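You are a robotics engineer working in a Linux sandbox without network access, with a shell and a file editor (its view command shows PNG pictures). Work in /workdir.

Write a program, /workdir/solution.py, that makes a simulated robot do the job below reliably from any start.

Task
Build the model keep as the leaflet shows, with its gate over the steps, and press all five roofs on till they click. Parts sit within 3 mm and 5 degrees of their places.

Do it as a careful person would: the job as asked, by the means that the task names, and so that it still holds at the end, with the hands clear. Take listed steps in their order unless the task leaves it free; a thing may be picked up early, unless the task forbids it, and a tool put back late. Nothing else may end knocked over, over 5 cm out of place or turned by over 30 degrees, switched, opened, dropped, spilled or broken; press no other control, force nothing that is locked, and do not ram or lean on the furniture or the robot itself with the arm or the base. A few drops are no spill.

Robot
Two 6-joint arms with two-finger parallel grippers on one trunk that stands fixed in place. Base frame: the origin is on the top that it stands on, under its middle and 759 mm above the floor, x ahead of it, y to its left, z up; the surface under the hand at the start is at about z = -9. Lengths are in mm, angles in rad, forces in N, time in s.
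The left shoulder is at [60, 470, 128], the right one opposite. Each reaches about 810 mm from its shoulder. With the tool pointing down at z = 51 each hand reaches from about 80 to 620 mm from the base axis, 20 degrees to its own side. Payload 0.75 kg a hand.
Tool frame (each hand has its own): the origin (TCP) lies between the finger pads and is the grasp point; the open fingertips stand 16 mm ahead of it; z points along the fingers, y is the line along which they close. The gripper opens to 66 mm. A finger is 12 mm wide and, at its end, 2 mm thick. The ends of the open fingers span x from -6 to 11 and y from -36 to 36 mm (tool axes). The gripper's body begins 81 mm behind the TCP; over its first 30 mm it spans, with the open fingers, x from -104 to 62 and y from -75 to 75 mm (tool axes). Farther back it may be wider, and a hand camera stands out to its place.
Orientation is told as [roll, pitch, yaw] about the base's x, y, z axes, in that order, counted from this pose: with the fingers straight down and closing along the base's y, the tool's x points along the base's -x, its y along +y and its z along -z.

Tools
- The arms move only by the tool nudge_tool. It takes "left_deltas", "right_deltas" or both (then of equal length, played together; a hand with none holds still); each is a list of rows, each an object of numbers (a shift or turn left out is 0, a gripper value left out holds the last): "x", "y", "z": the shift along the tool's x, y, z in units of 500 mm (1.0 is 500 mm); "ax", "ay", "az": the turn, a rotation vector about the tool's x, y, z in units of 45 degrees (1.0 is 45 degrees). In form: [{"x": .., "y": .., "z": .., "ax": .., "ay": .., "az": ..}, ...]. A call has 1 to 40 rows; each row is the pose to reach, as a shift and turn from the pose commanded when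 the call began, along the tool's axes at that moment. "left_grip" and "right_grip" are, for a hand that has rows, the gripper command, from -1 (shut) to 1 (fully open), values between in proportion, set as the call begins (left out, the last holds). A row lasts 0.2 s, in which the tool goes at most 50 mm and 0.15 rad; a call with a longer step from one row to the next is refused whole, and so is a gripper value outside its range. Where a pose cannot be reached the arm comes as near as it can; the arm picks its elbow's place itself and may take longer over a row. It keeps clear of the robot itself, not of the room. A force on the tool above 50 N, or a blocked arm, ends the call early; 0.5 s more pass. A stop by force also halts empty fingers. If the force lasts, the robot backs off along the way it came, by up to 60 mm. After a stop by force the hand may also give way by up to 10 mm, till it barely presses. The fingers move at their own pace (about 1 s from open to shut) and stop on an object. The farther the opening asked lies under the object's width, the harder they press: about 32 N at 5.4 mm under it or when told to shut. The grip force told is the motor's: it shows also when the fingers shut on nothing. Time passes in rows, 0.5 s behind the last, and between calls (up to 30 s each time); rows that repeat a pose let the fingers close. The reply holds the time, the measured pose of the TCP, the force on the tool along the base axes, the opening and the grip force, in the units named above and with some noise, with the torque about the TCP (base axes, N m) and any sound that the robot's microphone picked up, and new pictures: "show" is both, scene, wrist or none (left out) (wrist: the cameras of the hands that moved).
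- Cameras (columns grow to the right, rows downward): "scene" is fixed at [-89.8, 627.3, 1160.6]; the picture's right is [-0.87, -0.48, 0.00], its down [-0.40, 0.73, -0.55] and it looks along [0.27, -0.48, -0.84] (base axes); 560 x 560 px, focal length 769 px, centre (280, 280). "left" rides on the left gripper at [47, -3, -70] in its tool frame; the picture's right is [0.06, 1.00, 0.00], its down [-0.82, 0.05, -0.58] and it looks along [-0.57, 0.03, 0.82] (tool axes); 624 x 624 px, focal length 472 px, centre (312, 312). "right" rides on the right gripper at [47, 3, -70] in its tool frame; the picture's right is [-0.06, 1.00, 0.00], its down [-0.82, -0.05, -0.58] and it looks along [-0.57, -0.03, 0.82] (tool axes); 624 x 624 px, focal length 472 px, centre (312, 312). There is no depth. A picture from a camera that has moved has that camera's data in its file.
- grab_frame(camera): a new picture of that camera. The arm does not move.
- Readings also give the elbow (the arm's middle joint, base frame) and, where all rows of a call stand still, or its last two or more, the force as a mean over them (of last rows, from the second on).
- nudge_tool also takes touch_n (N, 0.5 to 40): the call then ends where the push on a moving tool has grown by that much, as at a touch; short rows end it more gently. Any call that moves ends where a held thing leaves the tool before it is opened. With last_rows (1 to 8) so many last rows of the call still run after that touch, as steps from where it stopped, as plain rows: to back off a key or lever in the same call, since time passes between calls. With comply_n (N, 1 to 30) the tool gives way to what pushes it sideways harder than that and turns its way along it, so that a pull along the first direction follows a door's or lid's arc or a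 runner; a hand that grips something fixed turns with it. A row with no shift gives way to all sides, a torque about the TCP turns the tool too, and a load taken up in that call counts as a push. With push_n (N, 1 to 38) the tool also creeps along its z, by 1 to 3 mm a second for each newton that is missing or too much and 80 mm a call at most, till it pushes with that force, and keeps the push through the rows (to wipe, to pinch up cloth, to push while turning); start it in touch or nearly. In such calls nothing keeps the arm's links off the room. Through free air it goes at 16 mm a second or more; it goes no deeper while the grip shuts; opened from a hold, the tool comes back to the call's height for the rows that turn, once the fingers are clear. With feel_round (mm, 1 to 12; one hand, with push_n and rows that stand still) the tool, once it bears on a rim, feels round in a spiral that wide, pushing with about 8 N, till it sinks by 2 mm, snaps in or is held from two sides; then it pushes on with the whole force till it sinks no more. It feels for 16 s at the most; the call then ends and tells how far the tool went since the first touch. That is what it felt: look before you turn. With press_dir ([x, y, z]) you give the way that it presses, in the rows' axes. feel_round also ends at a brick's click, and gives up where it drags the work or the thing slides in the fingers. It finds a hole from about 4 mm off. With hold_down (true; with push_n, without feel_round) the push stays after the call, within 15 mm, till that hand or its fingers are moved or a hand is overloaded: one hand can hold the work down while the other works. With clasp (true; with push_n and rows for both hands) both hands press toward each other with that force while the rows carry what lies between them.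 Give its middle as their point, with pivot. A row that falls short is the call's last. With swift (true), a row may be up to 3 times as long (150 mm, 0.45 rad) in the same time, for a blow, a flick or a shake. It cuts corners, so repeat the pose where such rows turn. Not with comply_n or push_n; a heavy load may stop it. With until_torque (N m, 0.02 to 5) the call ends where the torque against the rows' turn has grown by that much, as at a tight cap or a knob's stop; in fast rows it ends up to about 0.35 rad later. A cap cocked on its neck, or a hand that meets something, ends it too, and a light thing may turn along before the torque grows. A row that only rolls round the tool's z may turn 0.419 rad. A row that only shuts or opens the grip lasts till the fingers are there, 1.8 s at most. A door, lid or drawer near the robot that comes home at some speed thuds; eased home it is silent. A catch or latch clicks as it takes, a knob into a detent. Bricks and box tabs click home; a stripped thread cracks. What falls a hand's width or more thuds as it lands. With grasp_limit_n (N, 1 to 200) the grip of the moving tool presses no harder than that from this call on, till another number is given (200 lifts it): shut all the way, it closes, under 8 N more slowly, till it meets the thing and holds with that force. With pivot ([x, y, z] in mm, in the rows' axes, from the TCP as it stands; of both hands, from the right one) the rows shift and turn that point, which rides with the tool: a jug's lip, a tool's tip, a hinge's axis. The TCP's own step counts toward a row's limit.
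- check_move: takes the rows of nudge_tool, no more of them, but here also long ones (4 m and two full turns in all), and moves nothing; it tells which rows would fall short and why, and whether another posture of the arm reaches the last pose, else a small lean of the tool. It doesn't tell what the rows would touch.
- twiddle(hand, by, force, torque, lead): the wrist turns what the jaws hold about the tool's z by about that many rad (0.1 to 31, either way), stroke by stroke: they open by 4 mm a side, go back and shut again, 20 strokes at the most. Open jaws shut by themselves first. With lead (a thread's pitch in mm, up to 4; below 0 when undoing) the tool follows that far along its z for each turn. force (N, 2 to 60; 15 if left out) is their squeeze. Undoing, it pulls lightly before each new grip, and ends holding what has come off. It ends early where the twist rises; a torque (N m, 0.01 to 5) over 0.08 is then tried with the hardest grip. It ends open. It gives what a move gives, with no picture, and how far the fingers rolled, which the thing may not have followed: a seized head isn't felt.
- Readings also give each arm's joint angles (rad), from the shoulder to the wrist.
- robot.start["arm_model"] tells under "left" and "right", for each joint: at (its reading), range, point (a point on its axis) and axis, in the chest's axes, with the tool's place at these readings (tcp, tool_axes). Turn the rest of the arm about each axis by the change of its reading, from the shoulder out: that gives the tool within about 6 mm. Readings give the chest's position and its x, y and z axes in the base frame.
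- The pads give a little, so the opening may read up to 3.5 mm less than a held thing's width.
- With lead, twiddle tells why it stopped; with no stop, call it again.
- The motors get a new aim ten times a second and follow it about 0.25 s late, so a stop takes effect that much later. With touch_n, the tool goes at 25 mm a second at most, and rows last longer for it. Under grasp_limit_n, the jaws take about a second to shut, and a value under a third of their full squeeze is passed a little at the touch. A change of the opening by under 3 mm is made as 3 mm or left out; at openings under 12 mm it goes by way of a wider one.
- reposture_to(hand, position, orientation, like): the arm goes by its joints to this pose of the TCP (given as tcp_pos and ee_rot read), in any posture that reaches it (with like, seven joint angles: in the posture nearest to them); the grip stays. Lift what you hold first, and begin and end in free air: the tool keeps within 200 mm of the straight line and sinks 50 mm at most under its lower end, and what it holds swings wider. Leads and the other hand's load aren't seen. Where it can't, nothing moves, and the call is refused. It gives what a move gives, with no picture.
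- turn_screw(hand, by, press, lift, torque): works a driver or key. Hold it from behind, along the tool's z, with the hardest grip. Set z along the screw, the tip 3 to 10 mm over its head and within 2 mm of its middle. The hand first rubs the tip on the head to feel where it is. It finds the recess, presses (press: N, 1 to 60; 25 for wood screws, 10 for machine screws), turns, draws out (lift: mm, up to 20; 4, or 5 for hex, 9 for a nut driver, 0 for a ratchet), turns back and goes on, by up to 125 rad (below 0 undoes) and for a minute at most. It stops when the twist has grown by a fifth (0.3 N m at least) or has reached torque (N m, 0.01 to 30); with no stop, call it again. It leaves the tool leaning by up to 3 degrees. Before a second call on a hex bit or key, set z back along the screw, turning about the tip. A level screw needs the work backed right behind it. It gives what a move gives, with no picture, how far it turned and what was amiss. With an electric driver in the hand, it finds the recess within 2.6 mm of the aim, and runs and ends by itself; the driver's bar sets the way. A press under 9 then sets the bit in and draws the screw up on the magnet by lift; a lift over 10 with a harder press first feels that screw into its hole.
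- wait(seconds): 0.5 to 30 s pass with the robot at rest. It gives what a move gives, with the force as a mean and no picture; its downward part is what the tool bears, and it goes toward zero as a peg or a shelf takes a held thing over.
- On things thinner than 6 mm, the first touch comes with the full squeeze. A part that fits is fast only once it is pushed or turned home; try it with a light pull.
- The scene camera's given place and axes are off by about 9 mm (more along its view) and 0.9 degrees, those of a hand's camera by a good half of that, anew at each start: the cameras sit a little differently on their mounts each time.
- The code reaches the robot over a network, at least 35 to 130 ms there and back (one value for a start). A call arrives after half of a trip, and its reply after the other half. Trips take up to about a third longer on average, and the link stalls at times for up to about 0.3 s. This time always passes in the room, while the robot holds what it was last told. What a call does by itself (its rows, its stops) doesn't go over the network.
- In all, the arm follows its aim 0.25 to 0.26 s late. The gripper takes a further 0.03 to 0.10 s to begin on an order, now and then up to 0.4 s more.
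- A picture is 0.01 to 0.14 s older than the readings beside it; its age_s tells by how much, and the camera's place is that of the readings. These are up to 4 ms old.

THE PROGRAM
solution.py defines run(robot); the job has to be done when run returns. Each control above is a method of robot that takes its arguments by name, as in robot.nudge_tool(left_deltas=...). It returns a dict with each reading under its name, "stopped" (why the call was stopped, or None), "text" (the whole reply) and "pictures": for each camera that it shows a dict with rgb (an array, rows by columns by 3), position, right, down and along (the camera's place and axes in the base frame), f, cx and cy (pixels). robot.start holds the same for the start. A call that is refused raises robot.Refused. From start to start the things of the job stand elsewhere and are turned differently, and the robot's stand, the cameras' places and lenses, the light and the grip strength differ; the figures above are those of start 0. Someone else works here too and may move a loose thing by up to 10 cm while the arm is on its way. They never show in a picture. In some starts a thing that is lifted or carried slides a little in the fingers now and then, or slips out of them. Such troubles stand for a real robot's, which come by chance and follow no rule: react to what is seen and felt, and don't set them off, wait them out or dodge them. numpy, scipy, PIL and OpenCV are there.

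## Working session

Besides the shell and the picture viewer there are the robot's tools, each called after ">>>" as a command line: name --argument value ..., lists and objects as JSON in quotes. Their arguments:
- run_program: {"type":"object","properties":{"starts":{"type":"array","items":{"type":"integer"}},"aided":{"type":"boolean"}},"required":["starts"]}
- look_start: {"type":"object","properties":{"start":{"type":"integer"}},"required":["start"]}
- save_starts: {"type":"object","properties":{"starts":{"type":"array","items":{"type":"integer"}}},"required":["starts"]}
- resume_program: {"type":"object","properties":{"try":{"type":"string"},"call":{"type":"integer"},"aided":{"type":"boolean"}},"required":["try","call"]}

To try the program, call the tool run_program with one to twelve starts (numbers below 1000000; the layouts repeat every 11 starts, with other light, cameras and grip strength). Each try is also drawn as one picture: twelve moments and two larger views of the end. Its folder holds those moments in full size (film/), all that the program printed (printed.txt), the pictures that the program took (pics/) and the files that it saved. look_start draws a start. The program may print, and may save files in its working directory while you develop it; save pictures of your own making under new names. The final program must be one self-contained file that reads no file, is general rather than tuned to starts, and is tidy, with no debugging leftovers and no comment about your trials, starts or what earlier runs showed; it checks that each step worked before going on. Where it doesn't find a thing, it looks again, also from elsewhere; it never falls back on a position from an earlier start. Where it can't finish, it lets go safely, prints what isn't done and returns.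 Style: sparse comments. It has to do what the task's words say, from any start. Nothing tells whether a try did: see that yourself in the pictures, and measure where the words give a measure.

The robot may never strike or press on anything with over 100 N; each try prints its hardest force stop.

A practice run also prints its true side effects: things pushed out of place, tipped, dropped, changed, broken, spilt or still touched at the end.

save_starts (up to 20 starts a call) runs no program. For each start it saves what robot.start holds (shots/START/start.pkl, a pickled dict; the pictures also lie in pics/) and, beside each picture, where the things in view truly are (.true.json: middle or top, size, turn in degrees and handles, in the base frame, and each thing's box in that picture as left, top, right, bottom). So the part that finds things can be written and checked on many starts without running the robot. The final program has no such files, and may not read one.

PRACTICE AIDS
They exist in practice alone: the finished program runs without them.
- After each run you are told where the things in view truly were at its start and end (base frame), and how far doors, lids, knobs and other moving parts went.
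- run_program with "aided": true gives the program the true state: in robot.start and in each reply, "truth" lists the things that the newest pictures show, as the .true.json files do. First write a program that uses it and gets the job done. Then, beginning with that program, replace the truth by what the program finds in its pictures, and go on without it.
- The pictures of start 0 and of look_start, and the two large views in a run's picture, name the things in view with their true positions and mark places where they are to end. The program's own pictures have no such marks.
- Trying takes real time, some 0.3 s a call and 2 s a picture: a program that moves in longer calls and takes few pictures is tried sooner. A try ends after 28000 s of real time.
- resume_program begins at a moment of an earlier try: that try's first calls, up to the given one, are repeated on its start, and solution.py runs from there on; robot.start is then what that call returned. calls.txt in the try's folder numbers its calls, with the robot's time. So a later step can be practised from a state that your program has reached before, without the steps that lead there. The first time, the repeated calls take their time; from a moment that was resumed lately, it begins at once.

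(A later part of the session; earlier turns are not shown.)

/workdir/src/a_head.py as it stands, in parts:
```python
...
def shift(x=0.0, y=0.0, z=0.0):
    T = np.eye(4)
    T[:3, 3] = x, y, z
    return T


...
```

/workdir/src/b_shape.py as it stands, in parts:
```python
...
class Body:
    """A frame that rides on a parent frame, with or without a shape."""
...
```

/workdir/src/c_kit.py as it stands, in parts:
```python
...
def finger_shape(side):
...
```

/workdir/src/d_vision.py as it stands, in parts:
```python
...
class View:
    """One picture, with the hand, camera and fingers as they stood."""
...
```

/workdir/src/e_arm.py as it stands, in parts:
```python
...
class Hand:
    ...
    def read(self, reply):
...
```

```bash
cd /workdir && cat src/d_vision.py
```

```text
# ---------------------------------------------------------------- vision

PEAKS = 4
EDGE_NOISE = 1.4  # px; neighbouring samples of one edge err together


class View:
    """One picture, with the hand, camera and fingers as they stood."""

    def __init__(self, picture, wrist, mount, fingers):
        self.rgb = picture['rgb']
        self.image = cv2.GaussianBlur(self.rgb.astype(np.float32), (0, 0), 0.7)
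        self.focal = picture['f']
        self.centre = np.array([picture['cx'], picture['cy']]) - 0.5
        self.wrist, self.fingers = wrist, fingers
        self.camera = Body('camera', None, mount, wrist)

    def project(self, points):
        c = self.camera.inside(points)
        return c[..., :2] / np.maximum(c[..., 2:], 1.0) * self.focal + self.centre

    def sample(self, pixels, image=None):
        pixels = pixels.astype(np.float32)
        return cv2.remap(self.image if image is None else image, pixels[..., 0], pixels[..., 1],
                         cv2.INTER_LINEAR, borderMode=cv2.BORDER_REPLICATE)

    def within(self, pixels, border=5):
        return ((pixels > border) & (pixels < 2 * self.centre - border)).all(-1)

    def sees(self, points, others, owner=None):
        eye = self.camera.at
        seen = self.within(self.project(points)) & (self.camera.inside(points)[:, 2] > 25)
        for other in ([] if owner in self.fingers else self.fingers) + list(others):
            margin = 1.0 if other in self.fingers else -0.12
            seen[seen] = ~other.shape.blocks(other.inside(eye), other.inside(points[seen]), margin)
        return seen

    def marks(self, body, others):
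        """The body's visible edge samples, in its own units."""
        marks = body.shape.marks_from(body.inside(self.camera.at))
        others = list(others) + ([] if body in others or body in self.fingers else [body])
        return marks[self.sees(body.outside(marks[:, :3]), others, body)]


class Trace:
    """A body's edge samples in a view, and the picture's edges found beside each."""

    def __init__(self, view, body, others):
        self.view, self.body = view, body
        marks = view.marks(body, others)
        R, eye = body.pose[:3, :3], view.camera.at
        points = body.outside(marks[:, :3])
        clear = np.linalg.norm(np.cross(marks[:, 3:6] @ R.T, unit(points - eye)), axis=1) > 0.15
        self.marks, self.points = marks[clear], points[clear]
        self.pixels = view.project(self.points)
        self.tangent = unit(view.project(self.points + 0.05 * self.marks[:, 3:6] @ R.T) - self.pixels)
        self.normal = self.tangent[:, ::-1] * [1, -1]
        self.pull = np.stack([((view.project(self.points + 0.01 * axis) - self.pixels) * self.normal).sum(1) * 100
                              for axis in np.eye(3)], 1)  # px along the normal per mm
        facing = (unit(self.pull) * (self.marks[:, 6:9] @ R.T)).sum(1)
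        self.polarity = np.sign(facing) * (np.abs(facing) > 0.15)

    def jacobian(self, free):
        columns = []
        for node, sigma in free.items():
            sign = (node in self.body.chain()) - (node in self.view.camera.chain())
            R = node.pose[:3, :3]
            columns.append(np.c_[np.cross(self.points - node.at, self.pull) @ R, self.pull @ R] * sigma * sign)
        return np.hstack(columns)

    def probe(self, reach):
        """Offsets (px) and strengths (0 to 1) of the best edges within reach of each sample."""
        steps = np.arange(-reach - 3, reach + 4.0)
        line = self.pixels[:, None] + steps[:, None] * self.normal[:, None]
        strips = np.array([self.view.sample(line + k * self.tangent[:, None]) for k in (-3, -1.5, 0, 1.5, 3)])
        profile = strips.mean(0)
        slopes = (strips[:, :, 3:-1] - strips[:, :, 1:-3]) / 2
        slope = slopes.mean(0)
        size = np.sqrt((slope ** 2).mean(2))
        steady = size ** 2 / ((slopes ** 2).mean((0, 3)) + 1e-6)
        wrong = self.polarity[:, None] * slope[..., 1:].mean(2) < -0.3 * size
        grey = profile.mean(2)
        groove = (self.marks[:, 9] == GROOVE)[:, None]
        size = np.where(groove, (grey[:, 4:] + grey[:, :-4]) / 2 - grey[:, 2:-2], size)
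        before, here, after = size[:, :-2], size[:, 1:-1], size[:, 2:]
        floor = 0.8 + 0.012 * grey[:, 3:-3]
        strength = here ** 2 / (here ** 2 + floor ** 2) * (0.75 + 0.25 * here / (np.abs(here) + 10))
        strength *= np.where(groove, 1, np.clip(1.6 * steady - 0.4, 0, 1) * np.where(wrong, 0.25, 1))[:, 1:-1]
        strength *= (here > before) & (here >= after) & (here > 0)
        offset = steps[3:-3] + 0.5 * (before - after) / np.minimum(before - 2 * here + after, -1e-6)
        best = np.argsort(-strength, axis=1)[:, :PEAKS + reach // 6]
        self.strength = np.take_along_axis(strength, best, 1)
        self.offset = np.clip(np.take_along_axis(offset, best, 1), -reach - 1, reach + 1)

    def support(self):
        slack = 0.9 + 0.12 * np.linalg.norm(self.pull, axis=1, keepdims=True)
        return (np.minimum(1, 2 * self.strength) * (np.abs(self.offset) < slack)).max(1)


def align(J, offset, strength, prior, starts, widths):
    """The change of the free poses (in sigmas) that lays most samples on edges, and its information."""
    x = starts
    for width in widths:
        miss = offset - (x @ J.T)[..., None]
        vote = strength / (1 + (miss / width) ** 2) ** 2
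        pick = vote.argmax(2)[..., None]
        vote = np.take_along_axis(vote, pick, 2)[..., 0]
        miss = np.take_along_axis(miss, pick, 2)[..., 0]
        weight = vote / max(EDGE_NOISE, width) ** 2
        information = (J.T * weight[:, None]) @ J + np.eye(len(prior))
        x = x + np.linalg.solve(information, ((weight * miss) @ J + prior - x)[..., None])[..., 0]
    best = np.argmax(0.35 * vote.sum(1) - 0.5 * ((x - prior) ** 2).sum(1))
    return x[best], information[best]


class Fit:
    """Moves the free frames, each within its spread, till the bodies' edges lie on the pictures'."""

    def __init__(self, views, bodies, free, others=(), tries=24):
        self.free = free
        origin = {node: node.local for node in free}
        total = np.zeros(6 * len(free))
        self.information = np.eye(len(total))
        others = [b for b in dict.fromkeys(list(others) + list(bodies)) if b.name != 'finger']
        random = np.random.default_rng(0)
        for stage in range(4):
            self.traces = [Trace(view, body, others) for view in views for body in bodies
                           if body.name != 'finger' or body in view.fingers]
            self.traces = [t for t in self.traces if len(t.points)]
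            if not self.traces:
                break
            J = np.vstack([t.jacobian(free) for t in self.traces])
            doubt = np.percentile(np.linalg.norm(J, axis=1), 80)
            reach = int(np.clip(3 * doubt, 4, (40, 8, 4, 4)[stage]))
            for t in self.traces:
                t.probe(reach)
            if stage == 3:
                break
            offset = np.vstack([t.offset for t in self.traces])
            strength = np.vstack([t.strength for t in self.traces])
            starts, widths = np.zeros((1, len(total))), [2, 1.5, 1.2, 1.2]
            if stage < 2:
                some = slice(None, None, 1 + len(J) // 700)
                draws = random.normal(size=(25 * tries, len(total))) * min(1.1, reach / (2.5 * doubt + 1e-9))
                draws *= random.uniform(0.3, 1.2, (len(draws), 1))
                miss = (offset[some] - (draws @ J[some].T)[..., None]).astype(np.float32) / (1.5 + reach / 8)
                score = (strength[some] / (1 + miss ** 2)).max(2).sum(1)
                starts = np.vstack([starts, draws[np.argsort(-score)[:tries]]])
                widths = np.geomspace(2 + reach / 4, 1.5, 10)
            change, self.information = align(J, offset, strength, -total, starts, widths)
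            total += change
            for k, (node, sigma) in enumerate(free.items()):
                node.local = node.local @ twist(change[6 * k:6 * k + 6] * sigma)
        self.origin = origin

    def undo(self):
        for node, local in self.origin.items():
            node.local = local

    def count(self, *bodies):
        return sum(len(t.points) for t in self.traces if t.body in bodies)

    def match(self, *bodies):
        """The share of the bodies' visible edge samples that lie on an edge of the picture."""
        found = sum(t.support().sum() for t in self.traces if t.body in bodies)
        return found / max(self.count(*bodies), 12)

    def covariance(self, node):
        k = 6 * list(self.free).index(node)
        return np.linalg.inv(self.information)[k:k + 6, k:k + 6] * np.outer(self.free[node], self.free[node])


class Plan:
    """A view laid flat on level planes, in which the level edges of a model are sought."""

    CELL, BINS = 1.25, 24

    def __init__(self, view, centre, radius, blind=()):
        self.view = view
        self.half = int(radius / self.CELL)
        steps = np.arange(-self.half, self.half + 1) * self.CELL
        self.grid = np.stack(np.meshgrid(centre[0] + steps, centre[1] + steps, 0.0, indexing='ij'), -1)[:, :, 0]
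        self.open = np.ones(view.rgb.shape[:2], np.float32)
        for body in view.fingers + list(blind):
            for hull in body.shape.hulls:
                outline = cv2.convexHull(view.project(body.outside(hull)).astype(np.int32))
                cv2.fillConvexPoly(self.open, outline, 0)
        self.open = cv2.erode(self.open, np.ones((9, 9)), borderValue=0)
        self.levels, self.maps = {}, {}

    def level(self, z):
        if z not in self.levels:
            pixels = self.view.project(self.grid + UP * z)
            zoom = np.linalg.norm(pixels[self.half, self.half] - pixels[self.half + 1, self.half + 1])
            flat = self.view.sample(pixels, cv2.GaussianBlur(self.view.image, (0, 0), np.clip(zoom / 4, 0.3, 2)))
            flat = np.log(flat + 25)
            gx, gy = cv2.Sobel(flat, -1, 0, 1) / 8, cv2.Sobel(flat, -1, 1, 0) / 8
            self.levels[z] = ((gx * gx).mean(2), (gx * gy).mean(2), (gy * gy).mean(2),
                              gx[..., 1:].mean(2), gy[..., 1:].mean(2), self.view.sample(pixels, self.open) > 0.5)
        return self.levels[z]

    def response(self, z, direction, signed):
        key = z, direction if signed else direction % (self.BINS // 2), signed
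        if key not in self.maps:
            xx, xy, yy, gx, gy, seen = self.level(z)
            c, s = (float(f(direction * 2 * np.pi / self.BINS)) for f in (np.cos, np.sin))
            power = np.maximum(c * c * xx + 2 * c * s * xy + s * s * yy, 0)
            size = np.sqrt(power)
            value = size / (size + 0.025) * (power / (xx + yy + 1e-9)) ** 3
            if signed:
                value *= c * gx + s * gy > -0.3 * size
            value = 0.5 * (value + cv2.dilate(value, np.ones((3, 3))))
            self.maps[key] = (100 * np.where(seen, value, 0.3)).astype(np.uint8)
        return self.maps[key]


def search(views, body, riders, radius, yaws, count=4, blind=()):
    """The likeliest poses of a body, with what rides on it, slid and turned on its support."""
    start, bodies = body.pose, [body] + list(riders)
    size = max(np.hypot(*(b.outside(b.shape.marks[:, :3]) - body.at)[:, :2].T).max() for b in bodies)
    plans = [Plan(view, body.at, radius + size + 4, blind) for view in views]
    half = int(radius / Plan.CELL)
    scores = np.zeros((len(yaws), 2 * half + 1, 2 * half + 1), np.float32)
    poses = [shift(*body.at) @ turn_z(yaw) @ shift(*-body.at) @ start for yaw in yaws]
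    for score, pose in zip(scores, poses):
        body.put(pose, body.parent)
        used = 0
        for plan, part in itertools.product(plans, bodies):
            marks, R = part.shape.marks, part.pose[:3, :3]
            marks = marks[(np.abs(marks[:, 3:6] @ R[2]) < 0.1) & (marks[:, 9] == STEP)]
            marks = marks[::1 + len(marks) * len(bodies) // 900]
            for other in bodies:
                eye = other.inside(plan.view.camera.at)
                marks = marks[~other.shape.blocks(eye, other.inside(part.outside(marks[:, :3])), -0.12)]
            points, normal = part.outside(marks[:, :3]), np.cross(marks[:, 3:6] @ R.T, UP)
            facing = (normal * (marks[:, 6:9] @ R.T)).sum(1)
            angle = np.arctan2(normal[:, 1], normal[:, 0]) + np.pi * (facing < 0)
            bins = np.round(angle / (2 * np.pi) * Plan.BINS).astype(int) % Plan.BINS
            cells = np.round((points - body.at)[:, :2] / Plan.CELL).astype(int) + plan.half - half
            for (i, j), z, direction, sign in zip(cells, np.round(points[:, 2] / 1.5) * 1.5, bins, facing):
                score += plan.response(z, direction, abs(sign) > 0.5)[i:i + 2 * half + 1, j:j + 2 * half + 1]
            used += len(cells)
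        score /= 100 * max(used, 1)
    body.put(start, body.parent)
    best, found = scores.max(0), []
    for _ in range(count):
        i, j = np.unravel_index(best.argmax(), best.shape)
        found.append((best[i, j], shift((i - half) * Plan.CELL, (j - half) * Plan.CELL) @ poses[scores[:, i, j].argmax()]))
        cv2.circle(best, (int(j), int(i)), 6, 0, -1)
    return found
```

```bash
cd /workdir && cat src/e_arm.py src/f_job.py
```

```text
# ---------------------------------------------------------------- arms

UPPER_ARM, ELBOW_BEND = np.hypot(300, 59.55), np.arctan2(59.55, 300)
FOREARM, HAND = 300.0, 199.7
LOWEST = np.array([-3.0, -1.7, 0.40, -2.0, 0.25, -2.95])
HIGHEST = np.array([3.0, 1.17, 3.0, 2.0, 2.14, 2.95])
FULL_OPENING = 66.0
DOWN = np.diag([-1.0, 1, -1, 1])
LENS = np.array([47.0, 0, -70])


def heading(yaw, lean=0.0):
    """The hand pointing down, its fingers leant toward the way that its camera looks."""
    return turn_z(yaw) @ turn_y(-lean) @ DOWN


def read_pose(position, angles):
    T = shift(*position)
    T[:3, :3] = Rotation.from_euler('xyz', angles).as_matrix() @ DOWN[:3, :3]
    return T


class Hand:
    """An arm, driven by true tool poses: its joint errors, sag and friction are allowed for."""

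    def __init__(self, robot, side):
        self.robot, self.side = robot, side
        self.sign = 1 if side == 'left' else -1
        self.shoulder = np.add(robot.start['arm_model'][side]['point'][1], robot.start['chest position'])
        self.errors = np.zeros(8)  # six joint offsets, and the give of shoulder and elbow
        self.finger_shapes = {k: finger_shape(k) for k in (1, -1)}
        self.wrist = Body('wrist')
        self.held = None
        self.read(robot.start)
        picture = robot.start['pictures'][side]
        camera = shift(*picture['position'])
        camera[:3, :3] = np.array([picture['right'], picture['down'], picture['along']]).T
        self.mount = self.given_mount = twist(untwist(inv(self.forward(self.q)) @ camera))
        self.aim = None
        self.last_way = np.zeros(6)

    def forward(self, q):
        return (shift(*self.shoulder) @ turn_z(q[0]) @ turn_y(q[1] + ELBOW_BEND) @ shift(z=UPPER_ARM)
                @ turn_y(q[2] - ELBOW_BEND) @ shift(z=FOREARM) @ turn_z(q[3]) @ turn_y(q[4]) @ turn_z(q[5])
                @ shift(z=HAND))

    def inverse(self, T):
        w = T[:3, 3] - T[:3, 2] * HAND - self.shoulder
        bend = np.arccos(np.clip((w @ w - UPPER_ARM ** 2 - FOREARM ** 2) / (2 * UPPER_ARM * FOREARM), -1, 1))
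        rise = (np.arctan2(np.hypot(w[0], w[1]), w[2])
                - np.arctan2(FOREARM * np.sin(bend), UPPER_ARM + FOREARM * np.cos(bend)))
        waist = np.arctan2(w[1], w[0])
        M = (turn_z(waist) @ turn_y(rise + bend)).T @ T
        return np.array([waist, rise - ELBOW_BEND, bend + ELBOW_BEND, np.arctan2(M[1, 2], M[0, 2]),
                         np.arccos(np.clip(M[2, 2], -1, 1)), np.arctan2(M[2, 1], -M[2, 0])])

    def jacobian(self, q):
        """Turn and shift of the tool, along the room's axes, for each joint."""
        T = self.forward(q)
        local = np.array([untwist(inv(T) @ self.forward(q + 1e-5 * e)) / 1e-5 for e in np.eye(6)]).T
        return np.vstack([T[:3, :3] @ local[:3], T[:3, :3] @ local[3:]])

    @staticmethod
    def slack(q, errors):
        return errors[:6] + [0, errors[6] * np.sin(q[1] + ELBOW_BEND), errors[7] * np.sin(q[1] + q[2]), 0, 0, 0]

    def true_pose(self, q, errors=None):
        return self.forward(q + self.slack(q, self.errors if errors is None else errors))

    def joints(self, pose):
        q = self.inverse(pose)
        return q - self.slack(q, self.errors)

    def room(self, pose):
        """How far (rad) the nearest joint is from its end; below 0 the pose is out of reach."""
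        q = self.joints(pose)
        return min((q - LOWEST).min(), (HIGHEST - q).min())

    @staticmethod
    def sag(q):
        upper, fore = np.sin(q[1] + ELBOW_BEND), np.sin(q[1] + q[2])
        hand = fore * np.cos(q[4]) + np.cos(q[1] + q[2]) * np.sin(q[4]) * np.cos(q[3])
        return np.array([0, 19 * upper + 10 * fore + 4 * hand, 9.5 * fore + 2 * hand, -9 * np.sin(q[3]), 5 * hand, 0]) / 1e3

    @staticmethod
    def friction(q):
        return np.array([5, 8 + 5 * np.sin(q[1] + ELBOW_BEND), 7.5, 2.5, 2.5, 5.3]) / 1e3

    @property
    def pose(self):
        return self.wrist.local

    def read(self, reply):
        self.reply = reply
        self.opening = reply[f'{self.side}_gripper_width']
        q = np.array(reply[f'{self.side}_joint angles'])[[0, 1, 3, 4, 5, 6]]
        q[[0, 3, 5]] *= -self.sign
        J = self.jacobian(q)[3:]
        gap = reply[f'{self.side}_tcp_pos'] - self.forward(q)[:3, 3]
        self.q = q + J.T @ np.linalg.solve(J @ J.T + np.eye(3) * 560 ** 2, gap)  # undoes some of the rounding
        self.wrist = Body('wrist', None, self.true_pose(self.q))
        if self.held:
            self.held.parent = self.wrist

    def fingers(self):
        return [Body('finger', shape, shift(y=k * self.opening / 2), self.wrist)
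                for k, shape in self.finger_shapes.items()]

    def look(self):
        picture = self.robot.grab_frame(camera=self.side)['pictures'][self.side]
        return View(picture, self.wrist, self.mount, self.fingers())

    def reset(self, pose):
        """Goes to a pose given outright, so that what the motors aim at is known."""
        self.aim = self.forward(self.joints(pose))
        angles = Rotation.from_matrix(self.aim[:3, :3] @ DOWN[:3, :3]).as_euler('xyz')
        self.read(self.robot.reposture_to(hand=self.side, position=self.aim[:3, 3].tolist(), orientation=angles.tolist()))

    def send(self, aims, opening=None, **options):
        """Has the motors aim at these joint angles one after the other."""
        poses = [self.aim]
        for pose in [self.forward(q) for q in aims] or [self.aim]:
            last = poses[-1]
            step = untwist(inv(last) @ pose)
            count = int(max(np.linalg.norm(step[:3]) / 0.14, np.linalg.norm(step[3:]) / 45)) + 1
            poses += [last @ twist(step * (k + 1) / count) for k in range(count)]
        if opening is not None:
            options[f'{self.side}_grip'] = float(np.clip(2 * opening / FULL_OPENING - 1, -1, 1))
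        for first in range(1, len(poses), 40):
            batch = poses[first:first + 40]
            steps = [untwist(inv(self.aim) @ pose) / np.repeat([np.pi / 4, 500], 3) for pose in batch]
            rows = [dict(zip(('ax', 'ay', 'az', 'x', 'y', 'z'), step.tolist())) for step in steps]
            self.read(self.robot.nudge_tool(**{f'{self.side}_deltas': rows}, **options))
            self.aim = batch[-1]
            if self.reply['stopped'] or 'out of reach' in self.reply['text']:
                self.aim = self.forward(self.q - self.sag(self.q))
                raise Trouble(self.reply['stopped'] or 'a pose was out of reach')

    def line(self, start, end, stride):
        """Poses along a straight line, the wrist turning the way that its range allows."""
        ends = []
        for T in (start, end):
            angles = Rotation.from_matrix(T[:3, :3] @ DOWN[:3, :3]).as_euler('ZYX')
            waist = self.inverse(T)[0]
            angles[0] = waist + wrap(angles[0] - waist)
            ends.append(np.r_[angles, T[:3, 3]])
        change = ends[1] - ends[0]
        count = int(max(np.linalg.norm(change[:3]) / 0.10, np.linalg.norm(change[3:]) / stride)) + 1
        at = np.arange(1, count + 1) / count
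        at -= 0.35 * np.sin(2 * np.pi * at) / (2 * np.pi)
        return [read_pose(v[3:], v[2::-1]) for v in ends[0] + at[:, None] * change]

    def move(self, *stations, stride=28.0, opening=None):
        path = []
        for station in stations:
            path += self.line(path[-1] if path else self.pose, station, stride)
        if min(self.room(pose) for pose in path) < min(0, self.room(self.pose)) - 0.04:
            raise Trouble('the way is out of reach')
        aims, before = [], self.q
        for q in map(self.joints, path):
            aims.append(q - self.sag(q) + self.friction(q) * np.tanh((q - before) / 0.002))
            before = q
        self.send(aims, opening)

    def grip(self, opening, **options):
        self.send([], opening, **options)


# ---------------------------------------------------------------- calibration

def calibrate(hands, base, sightings, mounts):
    """Finds joint errors, camera mounts, the kit's scale and the base's pose from sightings of the base.

    A sighting is (hand, joint angles, the base's pose in the camera in kit units, its covariance).
    """
    arm_doubt = np.r_[0.02, 0.01, 0.02, 0.035, 0.035, 0.035, 0.004, 0.004, spread(0.5, 0.5, 5, 5)]
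    floor = np.diag(spread(0.06, 0.04, 0.25, 0.25) ** 2)
    whiten = [np.linalg.cholesky(np.linalg.inv(s[3] + floor)).T for s in sightings]

    def unpack(x):
        arms = {hand: (v[:8], hand.given_mount @ twist(v[8:])) for hand, v in zip(hands, x[5:].reshape(2, -1) * arm_doubt)}
        return shift(*x[:3]) @ turn_z(x[3] / 100), x[4] / 100, arms

    def misses(x):
        place, scale, arms = unpack(x)
        rows = []
        for (hand, q, seen, _), W in zip(sightings, whiten):
            seen = seen.copy()
            seen[:3, 3] *= scale
            rows.append(W @ untwist(inv(place) @ hand.true_pose(q, arms[hand][0]) @ arms[hand][1] @ seen))
        for hand, (mount, covariance) in mounts.items():
            W = np.linalg.cholesky(np.linalg.inv(covariance + np.diag(spread(0.1, 0.1, 0.2, 0.3) ** 2))).T
            rows.append(W @ untwist(inv(mount) @ arms[hand][1]))
        return np.concatenate(rows + [x[5:], [(x[4] - 104) / 5]])

    guess = np.r_[base.at, yaw_of(base.pose) * 100, base.scale * 100, np.zeros(28)]
    result = least_squares(misses, guess, loss='soft_l1', f_scale=2, diff_step=None, max_nfev=15)
    base.local, base.scale, arms = unpack(result.x)
    for hand in hands:
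        hand.errors, hand.mount = arms[hand]
        hand.read(hand.reply)
    return np.linalg.norm(result.fun[:6 * len(sightings)].reshape(-1, 6), axis=1)


def gaze(point, yaw, lean, distance, low=0.3):
    """The tool pose whose camera has the point at that distance, clear of the fingers."""
    T = heading(yaw, lean)
    off_axis = 35 * DEG - low
    T[:3, 3] = point - T[:3, :3] @ (LENS + distance * np.array([-np.sin(off_axis), 0, np.cos(off_axis)]))
    return T


class Builder:
    def __init__(self, robot):
        self.robot = robot
        self.left, self.right = self.hands = Hand(robot, 'left'), Hand(robot, 'right')
        self.base = Body('base', base_shape(), shift(290, -30, 15), scale=1.04)

    def rest_pose(self, hand):
        return shift(260, 300 * hand.sign, 215) @ heading(-0.5 * hand.sign)

    def measure_mount(self, hand, views):
        mount = Body('mount', None, hand.given_mount, Body('tool'))
        copies = []
        for view in views:
            fingers = [Body('finger', f.shape, f.local, mount.parent) for f in view.fingers]
            picture = dict(rgb=view.rgb, f=view.focal, cx=view.centre[0] + 0.5, cy=view.centre[1] + 0.5)
            copies.append(View(picture, mount, np.eye(4), fingers))
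        fingers = [f for view in copies for f in view.fingers]
        best = None
        for dx, dy in [(0, 0), (7, 0), (-7, 0), (0, 7), (0, -7), (7, 7), (-7, 7), (7, -7), (-7, -7)]:
            mount.local = hand.given_mount @ shift(dx, dy)
            fit = Fit(copies, fingers, {mount: spread(0.5, 0.5, 4, 4)})
            if best is None or fit.match(*fingers) > best[0]:
                best = fit.match(*fingers), mount.local, fit.covariance(mount)
            if best[0] > 0.9:
                break
        return best[1:]

    def sight_base(self, view, radius, yaws):
        start, best = self.base.local, (0,)
        for _, pose in search([view], self.base, [], radius, yaws, 2) if radius else [(1, start)]:
            self.base.local = pose
            fit = Fit([view], [self.base], {self.base: spread(2, 1.5, 3, 7) if radius else spread(0.7, 0.5, 2, 2)})
            if fit.match(self.base) > best[0] and fit.count(self.base) > 150:
                best = fit.match(self.base), self.base.local, fit.covariance(self.base)
            if best[0] > 0.75:
                break
        self.base.local = start
        return best[1:] if best[0] > 0.6 else None

    def calibrate(self):
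        sightings, mounts = [], {}
        for hand in self.hands:
            hand.reset(self.rest_pose(hand))
        for hand in self.hands:
            views = []
            for k, (yaw, lean, distance, roll) in enumerate([(55, -15, 300, 0), (0, -15, 250, 0), (-40, 0, 230, -12), (10, 20, 220, 0), (60, 30, 260, 0), (60, -20, 190, 0),
                                        (100, 10, 220, -10), (150, -10, 230, 10), (60, 0, 200, 15)]):
                pose = gaze(self.base.at, -hand.sign * yaw * DEG, lean * DEG, distance, 0.2)
                pose = shift(*self.base.at) @ twist(np.r_[heading(-hand.sign * yaw * DEG)[:3, 0] * roll * DEG * hand.sign, 0, 0, 0]) @ shift(*-self.base.at) @ pose
                while hand.room(pose) < 0.1:
                    pose = shift(*unit((hand.shoulder - pose[:3, 3]) * [1, 1, 0]) * 5 - UP * 2) @ pose
                hand.move(pose, opening=25 if k == 1 else FULL_OPENING)
                view = hand.look()
                views.append(view)
                if k == 2:
                    mounts[hand] = self.measure_mount(hand, views)
                seen = self.sight_base(view, 0, []) if k > 2 else None
                seen = seen or self.sight_base(view, *((25, np.arange(-6, 7, 2) * DEG) if sightings else (110, np.arange(-44, 46, 2) * DEG)))
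                if seen:
                    self.base.local = shift(*seen[0][:3, 3]) @ turn_z(yaw_of(seen[0]))
                    relative = inv(view.camera.pose) @ seen[0]
                    relative[:3, 3] /= self.base.scale
                    sightings.append((hand, hand.q, relative, seen[1]))
                    r = calibrate(self.hands, self.base, sightings, mounts)
            hand.move(self.rest_pose(hand))
        print(len(sightings), r.round(1), self.base.at.round(1), round(yaw_of(self.base.pose) / DEG, 1), round(self.base.scale * 180, 1))
```

```bash
cd /workdir && cat dev/hook.py dev/tools.py dev/mont.py dev/x1.py; cat runs/007_start5/dev.txt
```

```text
# ==== dev hooks
import pickle, time, traceback
np.set_printoptions(suppress=True, linewidth=200, precision=2)
_LOG = open('dev.txt', 'w'); _N = [0]; _T0 = time.time(); _B = []
def log(*a): print(f'[{_N[0]}]', *a, file=_LOG, flush=True)
class _Robot:
    def __init__(s, r): s.r = r; s.start = r.start; s.Refused = r.Refused
    def __getattr__(s, n):
        f = getattr(s.r, n)
        def g(**k):
            _N[0] += 1; o = f(**k); s.last = o
            for l in o.get('text', '').split('\n'):
                if not l.startswith(('time', 'left_', 'right_', 'chest', 'left joints', 'right joints')) and l: log('  TEXT', l[:200])
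            return o
        return g
_look = Hand.look
def _dlook(s):
    v = _look(s); v.n = _N[0]
    pickle.dump(dict(n=v.n, side=s.side, q=s.q, wrist=s.wrist.local, mount=s.mount, opening=s.opening, truth=s.robot.last.get('truth'), tag=getattr(s, 'tag', '')), open('views.pkl', 'ab'))
    return v
Hand.look = _dlook
_init = Builder.__init__
def _dinit(s, robot):
    _B.append(s); _init(s, _Robot(robot))
Builder.__init__ = _dinit
import sys, glob, pickle, os
os.environ.setdefault('OMP_NUM_THREADS','1'); os.environ.setdefault('OPENBLAS_NUM_THREADS','1')
for _f in sorted(glob.glob('/workdir/src/*.py')): exec(compile(open(_f).read(),_f,'exec'))
from scipy.spatial import cKDTree
import scipy.sparse as sp
np.set_printoptions(suppress=True,linewidth=200,precision=2)
def draw(view,traces,box=None,zoom=1,flip=True):
    x0,y0,x1,y1=box or (0,0,624,624)
    M=np.array([[zoom,0,-x0*zoom+(zoom-1)/2],[0,zoom,-y0*zoom+(zoom-1)/2]],float)
    im=cv2.warpAffine(np.ascontiguousarray(view.rgb[...,::-1]),M,(int(round((x1-x0)*zoom)),int(round((y1-y0)*zoom))),flags=cv2.INTER_CUBIC)
    for t in traces:
        if t.view is not view or not len(t.points): continue
        if not hasattr(t,'offset'): t.probe(4)
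        for p,s in zip(t.pixels,t.support()):
            q=(M@[p[0],p[1],1])*16
            cv2.circle(im,(int(q[0]),int(q[1])),18,(0,255,0) if s>.5 else (255,0,255),-1,cv2.LINE_AA,4)
    return np.ascontiguousarray(im[::-1,::-1]) if flip else im
def crop(view,traces,size=600,pad=15,show=True):
    P=np.vstack([t.pixels for t in traces if t.view is view]); c=(P.min(0)+P.max(0))/2; h=(P.max(0)-P.min(0)).max()/2+pad
    return draw(view,traces if show else [],(c[0]-h,c[1]-h,c[0]+h,c[1]+h),size/(2*h))
def mont(ims,cols=3,out='/workdir/pics/a.png'):
    ims=list(ims)
    while len(ims)%cols: ims.append(ims[0]*0)
    cv2.imwrite(out,np.vstack([np.hstack(ims[i:i+cols]) for i in range(0,len(ims),cols)]))
def fit_params(make,par,psig,pairs,free,others,reaches=(8,6,4,3,3,3),quiet=False):
    """make(par)->{name:shape}; pairs: (view, body)"""
    par=dict(par); p0=dict(par); keys=[k for k in par if psig.get(k,psig.get('*',0))>0]
    sig=np.array([psig.get(k,psig.get('*')) for k in keys]); nodes=list(free); total=np.zeros(len(keys)+6*len(nodes))
    for reach in reaches:
        S=make(par); SP=[make({**par,k:par[k]+1e-4}) for k in keys]
        for b in {b for v,b in pairs}|set(others):
            if b.name in S: b.shape=S[b.name]
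        JJ=[];TT=[]
        for v,b in pairs:
            t=Trace(v,b,others)
            if not len(t.points): continue
            t.probe(reach); J=np.zeros((len(t.points),len(total)),'f4')
            if b.name in S:
                eye=b.inside(v.camera.at); m0=b.shape.marks_from(eye); idx=cKDTree(m0[:,:6]).query(t.marks[:,:6])[1]
                for k in range(len(keys)):
                    m1=SP[k][b.name].marks_from(eye)
                    if len(m1)==len(m0): J[:,k]=(((m1-m0)[idx,:3]@b.pose[:3,:3].T)*b.scale*t.pull).sum(1)/1e-4*sig[k]
            for n in set(b.chain()+v.camera.chain())&set(nodes):
                k=len(keys)+6*nodes.index(n); J[:,k:k+6]=t.jacobian({n:free[n]})
            JJ.append(sp.csr_matrix(J));TT.append(t)
        J=sp.vstack(JJ).tocsr().astype(float); off=np.vstack([t.offset for t in TT]); st=np.vstack([t.strength for t in TT]); x=total*0; i=np.arange(len(off))
        for w in np.geomspace(max(reach/2,1.2),1.0,8):
            miss=off-(J@x)[:,None]; vote=st/(1+(miss/w)**2)**2; k=vote.argmax(1); wt=vote[i,k]/max(w,1.4)**2
            H=(J.T@sp.diags(wt)@J).toarray()+np.eye(len(x)); x=x+np.linalg.solve(H,J.T@(wt*miss[i,k])-total-x)
        total+=x
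        for k,n in enumerate(keys): par[n]+=x[k]*sig[k]
        for k,n in enumerate(nodes): n.local=n.local@twist(x[len(keys)+6*k:][:6]*free[n])
    sd=np.sqrt(np.diag(np.linalg.inv(H)))[:len(keys)]*sig
    if not quiet: print(' '.join(f'{k}={par[k]:.2f}({e:.2f})' for k,e in zip(keys,sd)),'| n',len(off),'match %.2f'%np.mean(np.concatenate([t.support() for t in TT])),'mad %.2f'%np.median(abs(miss[i,vote.argmax(1)])))
    return par,TT
import sys, glob, numpy as np, cv2
# mont.py out cols scale rot files...
out, cols, sc, rot = sys.argv[1], int(sys.argv[2]), float(sys.argv[3]), int(sys.argv[4])
ims=[]
for f in sys.argv[5:]:
    im=cv2.imread(f)
    if im is None: continue
    if rot: im=np.ascontiguousarray(im[::-1,::-1])
    im=cv2.resize(im,(int(624*sc),int(624*sc)),interpolation=cv2.INTER_CUBIC if sc>1 else cv2.INTER_AREA)
    cv2.putText(im,f.split('/')[-1][:-4],(3,14),0,0.5,(0,255,255),1)
    ims.append(im)
while len(ims)%cols: ims.append(ims[0]*0)
cv2.imwrite(out,np.vstack([np.hstack(ims[i:i+cols]) for i in range(0,len(ims),cols)]))
def run(robot):
    b = Builder(robot); b.calibrate(); s = b.base.scale
    pickle.dump(dict(base=b.base.local, scale=s, arms={h.side: (h.errors, h.mount, h.given_mount) for h in b.hands}), open('cal.pkl', 'wb'))
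    L, R = b.hands
    def things(n): return sorted([shift(*t['centre'][:2], t['foot_top_z'][0]) @ turn_z((t['yaw'] + 90) * DEG) for t in robot.start['truth'] if t['name'] == n], key=lambda T: T[1, 3] + T[0, 3] * .5)
    def shots(h, tag, T, z, specs, top):
        h.tag = tag
        for yaw, lean, d in specs:
            p = gaze(carry(T, [0, 0, z * s]), yaw * DEG, lean * DEG, d, 0.15)
            p[2, 3] = max(p[2, 3], top)
            if h.room(p) < 0.05: log('skip', tag, yaw, lean); continue
            h.move(p); h.look()
    tw, ww, gw, bt = things('corner tower'), things('window wall'), things('gate wall'), things('battlement')
    shots(L, 'tray', ww[0] @ shift(0, 60), 20, [(0, -15, 300), (-90, -15, 300), (-45, 0, 300)], 150)
    shots(L, 'tower', tw[2], 90, [(0, -30, 125), (-45, -10, 130), (-90, 0, 130), (-130, 15, 140), (0, 15, 130), (50, -20, 125)], 135)
    shots(L, 'wall', ww[0], 45, [(0, -30, 170), (-45, -10, 170), (-90, -10, 170), (-135, 0, 170), (-180, -10, 170), (70, -10, 170)], 135)
    shots(L, 'gate', gw[0], 45, [(0, -10, 170), (-90, -10, 170), (-160, -10, 170)], 135)
    shots(L, 'battlement', bt[0], 15, [(-130, -20, 200), (-90, -10, 150), (-45, -10, 130), (0, -30, 130), (0, 15, 130), (40, 10, 130)], 60)
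    L.move(shift(z=80) @ L.pose)
    g = tw[2] @ shift(z=98 * s) @ heading(0); L.tag = 'held_tower'
    L.move(shift(z=50) @ g, opening=50); L.look(); L.move(g, stride=8); L.move(g); L.look(); L.grip(0); log('w', L.opening); L.look()
    L.move(shift(z=30) @ g, stride=6); L.move(shift(z=120) @ g); L.look()
    P = shift(250, 10, 170)
    for yaw, lean in ((0, 0), (-40, 0), (-90, 30)):
        L.move(P @ heading(yaw * DEG, lean * DEG)); L.look(); R.tag = 'other_tower'
        R.move(gaze(carry(L.pose, [0, 0, 85]), 80 * DEG, 50 * DEG, 170, 0.05)); R.look()
    R.move(b.rest_pose(R))
    L.move(shift(z=120) @ g); L.move(shift(z=20) @ g); L.move(shift(z=18) @ g); L.move(g, stride=4); log(untwist(inv(g) @ L.pose)); L.grip(50); L.move(shift(z=50) @ g); L.look(); L.move(b.rest_pose(L), opening=66)
    dk, bc, fl = things('plank deck')[0], things('beacon tower')[0], things('model flag')[0]
    rf = shift(211, -224, -3); br = shift(*(bc[:3, 3] + fl[:3, 3]) / 2)
    shots(R, 'tray', dk @ shift(-50, -40), 10, [(0, -15, 300), (90, -15, 300), (45, 0, 300)], 150)
    ring = [(0, -30, 130), (-40, 5, 130), (0, 20, 130), (60, 10, 130), (120, -10, 130)]
    shots(R, 'beacon', bc, 55, ring, 100)
    shots(R, 'bigroof', br, 25, ring, 100)
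    shots(R, 'flag', fl, 45, ring, 85)
    shots(R, 'deck', dk, 15, [(120, -10, 170), (45, 10, 160), (0, -30, 170), (0, 15, 140)], 100)
    shots(R, 'roof', rf, 15, ring + [(90, 25, 130)], 58)
    shots(R, 'socket', b.base.pose @ shift(-SOCKET_AT * s, -SOCKET_AT * s), 0, [(90, -25, 105), (45, 0, 110), (0, 10, 110)], 42)
    g = rf @ shift(z=18) @ heading(0); R.tag = 'held_roof'
    R.move(shift(z=50) @ g, opening=56); R.look(); R.move(g, stride=8); R.move(g); R.look(); R.grip(0); log('w', R.opening); R.look()
    R.move(shift(z=120) @ g); R.look()
    for lean in (20, 60):
        R.move(shift(250, -40, 130) @ heading(90 * DEG, lean * DEG)); R.look(); L.tag = 'other_roof'
        L.move(gaze(carry(R.pose, [0, 0, 18]), -90 * DEG, 45 * DEG, 150, 0.05)); L.look()
    L.move(b.rest_pose(L)); R.move(shift(z=120) @ g); R.move(g); R.grip(56); R.move(shift(z=120) @ g); R.move(b.rest_pose(R))
    rng = np.random.default_rng(0); D = []
    for k in range(16):
        T = shift(rng.uniform(200, 330), rng.uniform(-60, 40), rng.uniform(90, 130)) @ heading(rng.choice([0, -90]) * DEG, rng.choice([0, 25]) * DEG)
        if L.room(shift(z=30) @ T) < .05: continue
        L.move(shift(z=30) @ T); row = []
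        for z in (12, 6, 6, 6, 6, 6, 3, 0, -3, -6, -12, -20):
            L.move(shift(z=z) @ T, stride=5); row.append(np.r_[L.pose[:3, 3] - T[:3, 3] - UP * z, carry(L.pose @ inv(T), T[:3, 3] - UP * 90)[:2] - T[:2, 3], (L.q - L.joints(shift(z=z) @ T)) * 1e3])
        D.append(row)
    pickle.dump(np.array(D), open('servo.pkl', 'wb'))
    log(time.time() - _T0, time.process_time())
[4]   TEXT taken
[6]   TEXT taken
[8]   TEXT taken
[10]   TEXT taken
[12]   TEXT taken
[14]   TEXT taken
[16]   TEXT taken
[18]   TEXT taken
[20]   TEXT taken
[23]   TEXT taken
[25]   TEXT taken
[27]   TEXT taken
[29]   TEXT taken
[31]   TEXT taken
[33]   TEXT taken
[35]   TEXT taken
[37]   TEXT taken
[39]   TEXT taken
[42]   TEXT taken
[44]   TEXT taken
[46]   TEXT taken
[48]   TEXT taken
[50]   TEXT taken
[52]   TEXT taken
[54]   TEXT taken
[56]   TEXT taken
[58]   TEXT taken
[60]   TEXT taken
[62]   TEXT taken
[64]   TEXT taken
[66]   TEXT taken
[68]   TEXT taken
[71]   TEXT taken
[73]   TEXT taken
[75]   TEXT taken
[77]   TEXT taken
[79]   TEXT taken
[81]   TEXT taken
[83]   TEXT taken
[85]   TEXT taken
[87]   TEXT taken
[89]   TEXT taken
[92]   TEXT taken
[95]   TEXT taken
[96] w 35.3
[97]   TEXT taken
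[100]   TEXT taken
[102]   TEXT taken
[104]   TEXT taken
[106]   TEXT taken
[108]   TEXT taken
[110]   TEXT taken
[112]   TEXT taken
[117] [ 0.   -0.01 -0.   -2.23 -0.04 -3.23]
[120]   TEXT taken
[123]   TEXT taken
[125]   TEXT taken
[127]   TEXT taken
[129]   TEXT taken
[131]   TEXT taken
[133]   TEXT taken
[135]   TEXT taken
[137]   TEXT taken
[139]   TEXT taken
[141]   TEXT taken
[143]   TEXT taken
[145]   TEXT taken
[147]   TEXT taken
[149]   TEXT taken
[151]   TEXT taken
[153]   TEXT taken
[155]   TEXT taken
[157]   TEXT taken
[159]   TEXT taken
[161]   TEXT taken
[163]   TEXT taken
[165]   TEXT taken
[167]   TEXT taken
[169]   TEXT taken
[171]   TEXT taken
[173]   TEXT taken
[175]   TEXT taken
[177]   TEXT taken
[179]   TEXT taken
[181]   TEXT taken
[183]   TEXT taken
[185]   TEXT taken
[188]   TEXT taken
[189] w 39.1
[190]   TEXT taken
[192]   TEXT taken
[194]   TEXT taken
[196]   TEXT taken
[198]   TEXT taken
[200]   TEXT taken
[388] 417.7071313858032 10.496720646
```

```bash
cd /workdir && cat > dev/load.py <<'E'
exec(open('/workdir/dev/tools.py').read())
import json
def load(run):
    f=open(run+'/views.pkl','rb'); R=[]
    while True:
        try: R.append(pickle.load(f))
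        except EOFError: break
    return R
FS={k:finger_shape(k) for k in (1,-1)}
def mkview(run,r):
    p=f"{run}/pics/{r['n']:03d}_{r['side']}"
    j=json.load(open(p+'.json'))
    rgb=cv2.imread(p+'.png')[...,::-1]
    w=Body('wrist',None,r['wrist'].copy())
    v=View(dict(rgb=rgb,f=j.get('f',472.4),cx=312,cy=312),w,r['mount'].copy(),[Body('finger',s,shift(y=k*r['opening']/2),w) for k,s in FS.items()])
    v.n=r['n']; v.tag=r['tag']; v.side=r['side']
    return v
E
OMP_NUM_THREADS=1 python3 -c "
exec(open('dev/load.py').read())
R=load('runs/007_start5')
print([(r['n'],r['side'][0],r['tag']) for r in R])
print(open('runs/007_start5/pics/048_left.json').read())
D=pickle.load(open('runs/007_start5/servo.pkl','rb'))
print(D.shape); print(D.mean(0)); print(D.std(0))
"; cd runs/007_start5/pics; python3 ../../../dev/mont.py /workdir/pics/a.png 3 1 1 048_left.png 050_left.png 052_left.png 054_left.png 056_left.png 058_left.png
```

```text
[(4, 'l', ''), (6, 'l', ''), (8, 'l', ''), (10, 'l', ''), (12, 'l', ''), (14, 'l', ''), (16, 'l', ''), (18, 'l', ''), (20, 'l', ''), (23, 'r', ''), (25, 'r', ''), (27, 'r', ''), (29, 'r', ''), (31, 'r', ''), (33, 'r', ''), (35, 'r', ''), (37, 'r', ''), (39, 'r', ''), (42, 'l', 'tray'), (44, 'l', 'tray'), (46, 'l', 'tray'), (48, 'l', 'tower'), (50, 'l', 'tower'), (52, 'l', 'tower'), (54, 'l', 'tower'), (56, 'l', 'tower'), (58, 'l', 'tower'), (60, 'l', 'wall'), (62, 'l', 'wall'), (64, 'l', 'wall'), (66, 'l', 'wall'), (68, 'l', 'wall'), (71, 'l', 'wall'), (73, 'l', 'gate'), (75, 'l', 'gate'), (77, 'l', 'gate'), (79, 'l', 'battlement'), (81, 'l', 'battlement'), (83, 'l', 'battlement'), (85, 'l', 'battlement'), (87, 'l', 'battlement'), (89, 'l', 'battlement'), (92, 'l', 'held_tower'), (95, 'l', 'held_tower'), (97, 'l', 'held_tower'), (100, 'l',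 'held_tower'), (102, 'l', 'held_tower'), (104, 'r', 'other_tower'), (106, 'l', 'held_tower'), (108, 'r', 'other_tower'), (110, 'l', 'held_tower'), (112, 'r', 'other_tower'), (120, 'l', 'held_tower'), (123, 'r', 'tray'), (125, 'r', 'tray'), (127, 'r', 'tray'), (129, 'r', 'beacon'), (131, 'r', 'beacon'), (133, 'r', 'beacon'), (135, 'r', 'beacon'), (137, 'r', 'beacon'), (139, 'r', 'bigroof'), (141, 'r', 'bigroof'), (143, 'r', 'bigroof'), (145, 'r', 'bigroof'), (147, 'r', 'bigroof'), (149, 'r', 'flag'), (151, 'r', 'flag'), (153, 'r', 'flag'), (155, 'r', 'flag'), (157, 'r', 'flag'), (159, 'r', 'deck'), (161, 'r', 'deck'), (163, 'r', 'deck'), (165, 'r', 'deck'), (167, 'r', 'roof'), (169, 'r', 'roof'), (171, 'r', 'roof'), (173, 'r', 'roof'), (175, 'r', 'roof'), (177, 'r', 'roof'), (179, 'r', 'socket'), (181, 'r', 'socket'), (183, 'r', 'socket'), (185, 'r', 'held_roof'), (188, 'r', 'held_roof'), (190, 'r', 'held_roof'), (192, 'r', 'held_roof'), (194, 'r', 'held_roof'), (196, 'l', 'other_roof'), (198, 'r', 'held_roof'), (200, 'l', 'other_roof')]Traceback (most recent call last):
  File "<string>", line 5, in <module>
    print(open('runs/007_start5/pics/048_left.json').read())
          ~~~~^^^^^^^^^^^^^^^^^^^^^^^^^^^^^^^^^^^^^^
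FileNotFoundError: [Errno 2] No such file or directory: 'runs/007_start5/pics/048_left.json'
[ WARN:0@0.006] global loadsave.cpp:275 findDecoder imread_('048_left.png'): can't open/read file: check file path/integrity
[ WARN:0@0.006] global loadsave.cpp:275 findDecoder imread_('050_left.png'): can't open/read file: check file path/integrity
[ WARN:0@0.021] global loadsave.cpp:275 findDecoder imread_('054_left.png'): can't open/read file: check file path/integrity
[ WARN:0@0.021] global loadsave.cpp:275 findDecoder imread_('056_left.png'): can't open/read file: check file path/integrity
[ WARN:0@0.021] global loadsave.cpp:275 findDecoder imread_('058_left.png'): can't open/read file: check file path/integrity
```

View /workdir/pics/a.png

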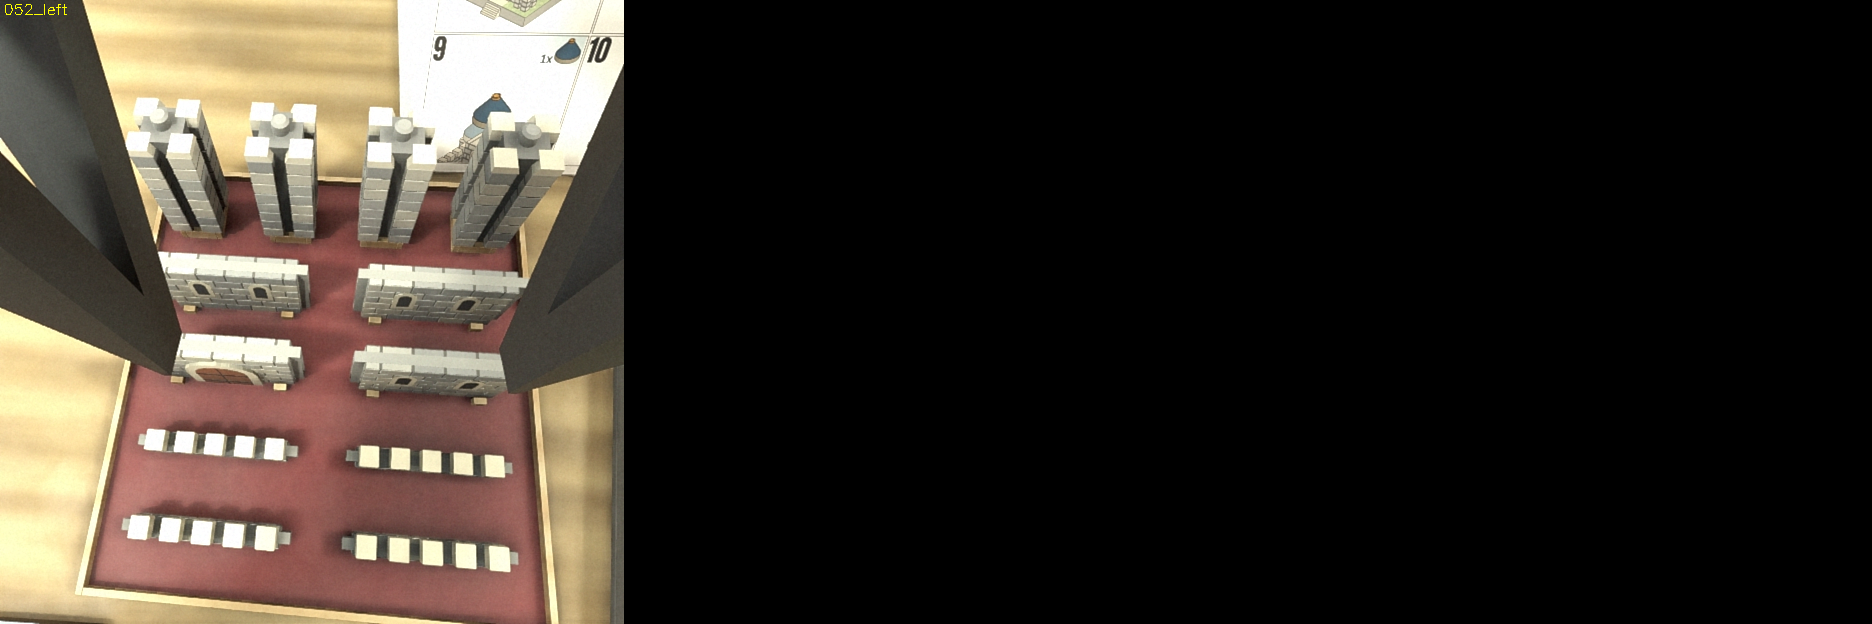

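```bash
cd /workdir && ls runs/007_start5/pics | grep png | tr '\n' ' '; head -30 runs/007_start5/calls.txt; cat runs/007_start5/pics/052_left.json; OMP_NUM_THREADS=1 python3 -c "
exec(open('dev/load.py').read())
D=pickle.load(open('runs/007_start5/servo.pkl','rb'))
print(D.shape); print(D.mean(0)); print(D.std(0))
"
```

```text
000_left.png 000_right.png 000_scene.png 005_left.png 007_left.png 010_left.png 012_left.png 015_left.png 017_left.png 020_left.png 022_left.png 025_left.png 029_right.png 031_right.png 034_right.png 036_right.png 039_right.png 041_right.png 044_right.png 046_right.png 049_right.png 052_left.png 055_left.png 057_left.png 060_left.png 062_left.png 064_left.png 067_left.png 070_left.png 072_left.png 075_left.png 077_left.png 079_left.png 082_left.png 084_left.png 088_left.png 090_left.png 093_left.png 095_left.png 097_left.png 100_left.png 102_left.png 104_left.png 107_left.png 109_left.png 112_left.png 116_left.png 118_left.png 121_left.png 124_left.png 126_right.png 128_left.png 130_right.png 133_left.png 135_right.png 144_left.png 147_right.png 150_right.png 152_right.png 154_right.png 157_right.png 159_right.png 161_right.png 163_right.png 166_right.png 168_right.png 170_right.png 172_right.png 175_right.png 177_right.png 179_right.png 181_right.png 184_right.png 186_right.png 188_right.png 190_right.png 192_right.png 195_right.png 197_right.png 199_right.png 201_right.png 203_right.png 206_right.png 208_right.png 210_right.png 212_right.png 214_right.png 216_right.png 220_right.png 222_right.png 224_right.png 226_right.png 228_left.png 230_right.png 233_left.png 1 1.8 s reposture_to
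2 3.2 s reposture_to
3 5.7 s nudge_tool
4 5.7 s grab_frame
5 8.6 s nudge_tool
6 8.7 s grab_frame
7 11.0 s nudge_tool
8 11.1 s grab_frame
9 13.9 s nudge_tool
10 14.0 s grab_frame
11 16.6 s nudge_tool
12 16.7 s grab_frame
13 19.3 s nudge_tool
14 19.4 s grab_frame
15 22.3 s nudge_tool
16 22.3 s grab_frame
17 25.4 s nudge_tool
18 25.5 s grab_frame
19 29.8 s nudge_tool
20 29.8 s grab_frame
21 33.2 s nudge_tool
22 35.5 s nudge_tool
23 35.6 s grab_frame
24 38.6 s nudge_tool
25 38.6 s grab_frame
26 41.3 s nudge_tool
27 41.4 s grab_frame
28 44.5 s nudge_tool
29 44.6 s grab_frame
30 47.5 s nudge_tool
{"position": [256.6, 233.6, 311.6], "right": [-0.0422, 0.9975, 0.0563], "down": [0.9391, 0.0203, 0.3431], "along": [0.3411, 0.0674, -0.9376], "f": 472.4, "cx": 312.0, "cy": 312.0, "age_s": 0.105}(14, 12, 11)
[[-0.03 -0.23  1.98  0.18 -0.67 -0.32 -4.17  0.65  0.02 -1.79  0.71]
 [-0.12  0.13  1.11  0.02 -0.2  -0.12 -4.38  3.94 -0.05 -3.55  0.29]
 [-0.34  0.55  0.45 -0.4   0.7  -0.19 -1.46  0.73  0.19  2.56  0.07]
 [-0.25  0.29  0.84 -0.28  0.36 -0.21 -1.29 -0.84  0.11  2.96  0.21]
 [-0.06  0.1   0.87  0.01  0.08 -0.19 -1.22 -0.86  0.48  1.62  0.5 ]
 [-0.23  0.12  0.99 -0.24  0.13 -0.28 -1.15 -1.46 -0.1   2.78  0.21]
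 [-0.19 -0.09  0.74 -0.11 -0.29 -0.26 -2.24  1.55 -0.66 -1.54  1.49]
 [-0.3   0.08  1.13 -0.24 -0.09 -0.38 -2.88  1.23 -0.39 -0.27  0.67]
 [-0.2  -0.26  1.58 -0.1  -0.61 -0.32 -3.47  0.67 -0.71 -1.23  0.35]
 [-0.11  0.01  1.97  0.01 -0.21 -0.36 -3.75 -0.53  0.83  1.41 -1.13]
 [ 0.08 -0.28  2.08  0.3  -0.65 -0.38 -4.21  0.11  1.04 -0.87 -0.98]
 [ 0.13 -0.29  2.53  0.37 -0.71 -0.37 -5.09  0.18  1.34 -0.75 -1.48]]
[[1.02 0.63 1.39 0.99 0.76 2.23 3.15 4.16 1.42 3.86 2.08]
 [0.98 0.62 1.35 1.05 0.81 1.91 1.68 4.19 1.69 2.37 1.71]
 [0.61 0.66 1.03 0.64 0.89 1.5  1.6  3.59 1.4  4.12 1.67]
 [0.64 0.62 0.73 0.72 0.82 1.23 1.47 2.42 1.32 3.63 1.69]
 [0.68 0.55 0.86 0.79 0.78 1.19 1.49 2.63 1.12 5.02 1.38]
 [0.75 0.39 0.81 0.89 0.68 1.05 1.46 2.01 1.13 3.83 0.95]
 [0.39 0.7  1.48 0.44 0.86 0.98 1.48 5.12 1.75 3.65 2.78]
 [0.47 0.59 0.91 0.54 0.84 0.89 1.24 1.84 1.95 2.92 1.64]
 [0.64 0.54 0.87 0.76 0.66 1.05 1.55 3.6  2.42 4.2  3.1 ]
 [0.57 0.55 0.91 0.67 0.72 0.94 2.03 4.31 2.12 4.19 3.08]
 [0.55 0.4  1.08 0.59 0.57 0.95 1.83 4.06 1.77 3.98 2.68]
 [0.58 0.6  0.64 0.61 0.66 0.93 2.86 5.38 2.   4.31 3.24]]
```

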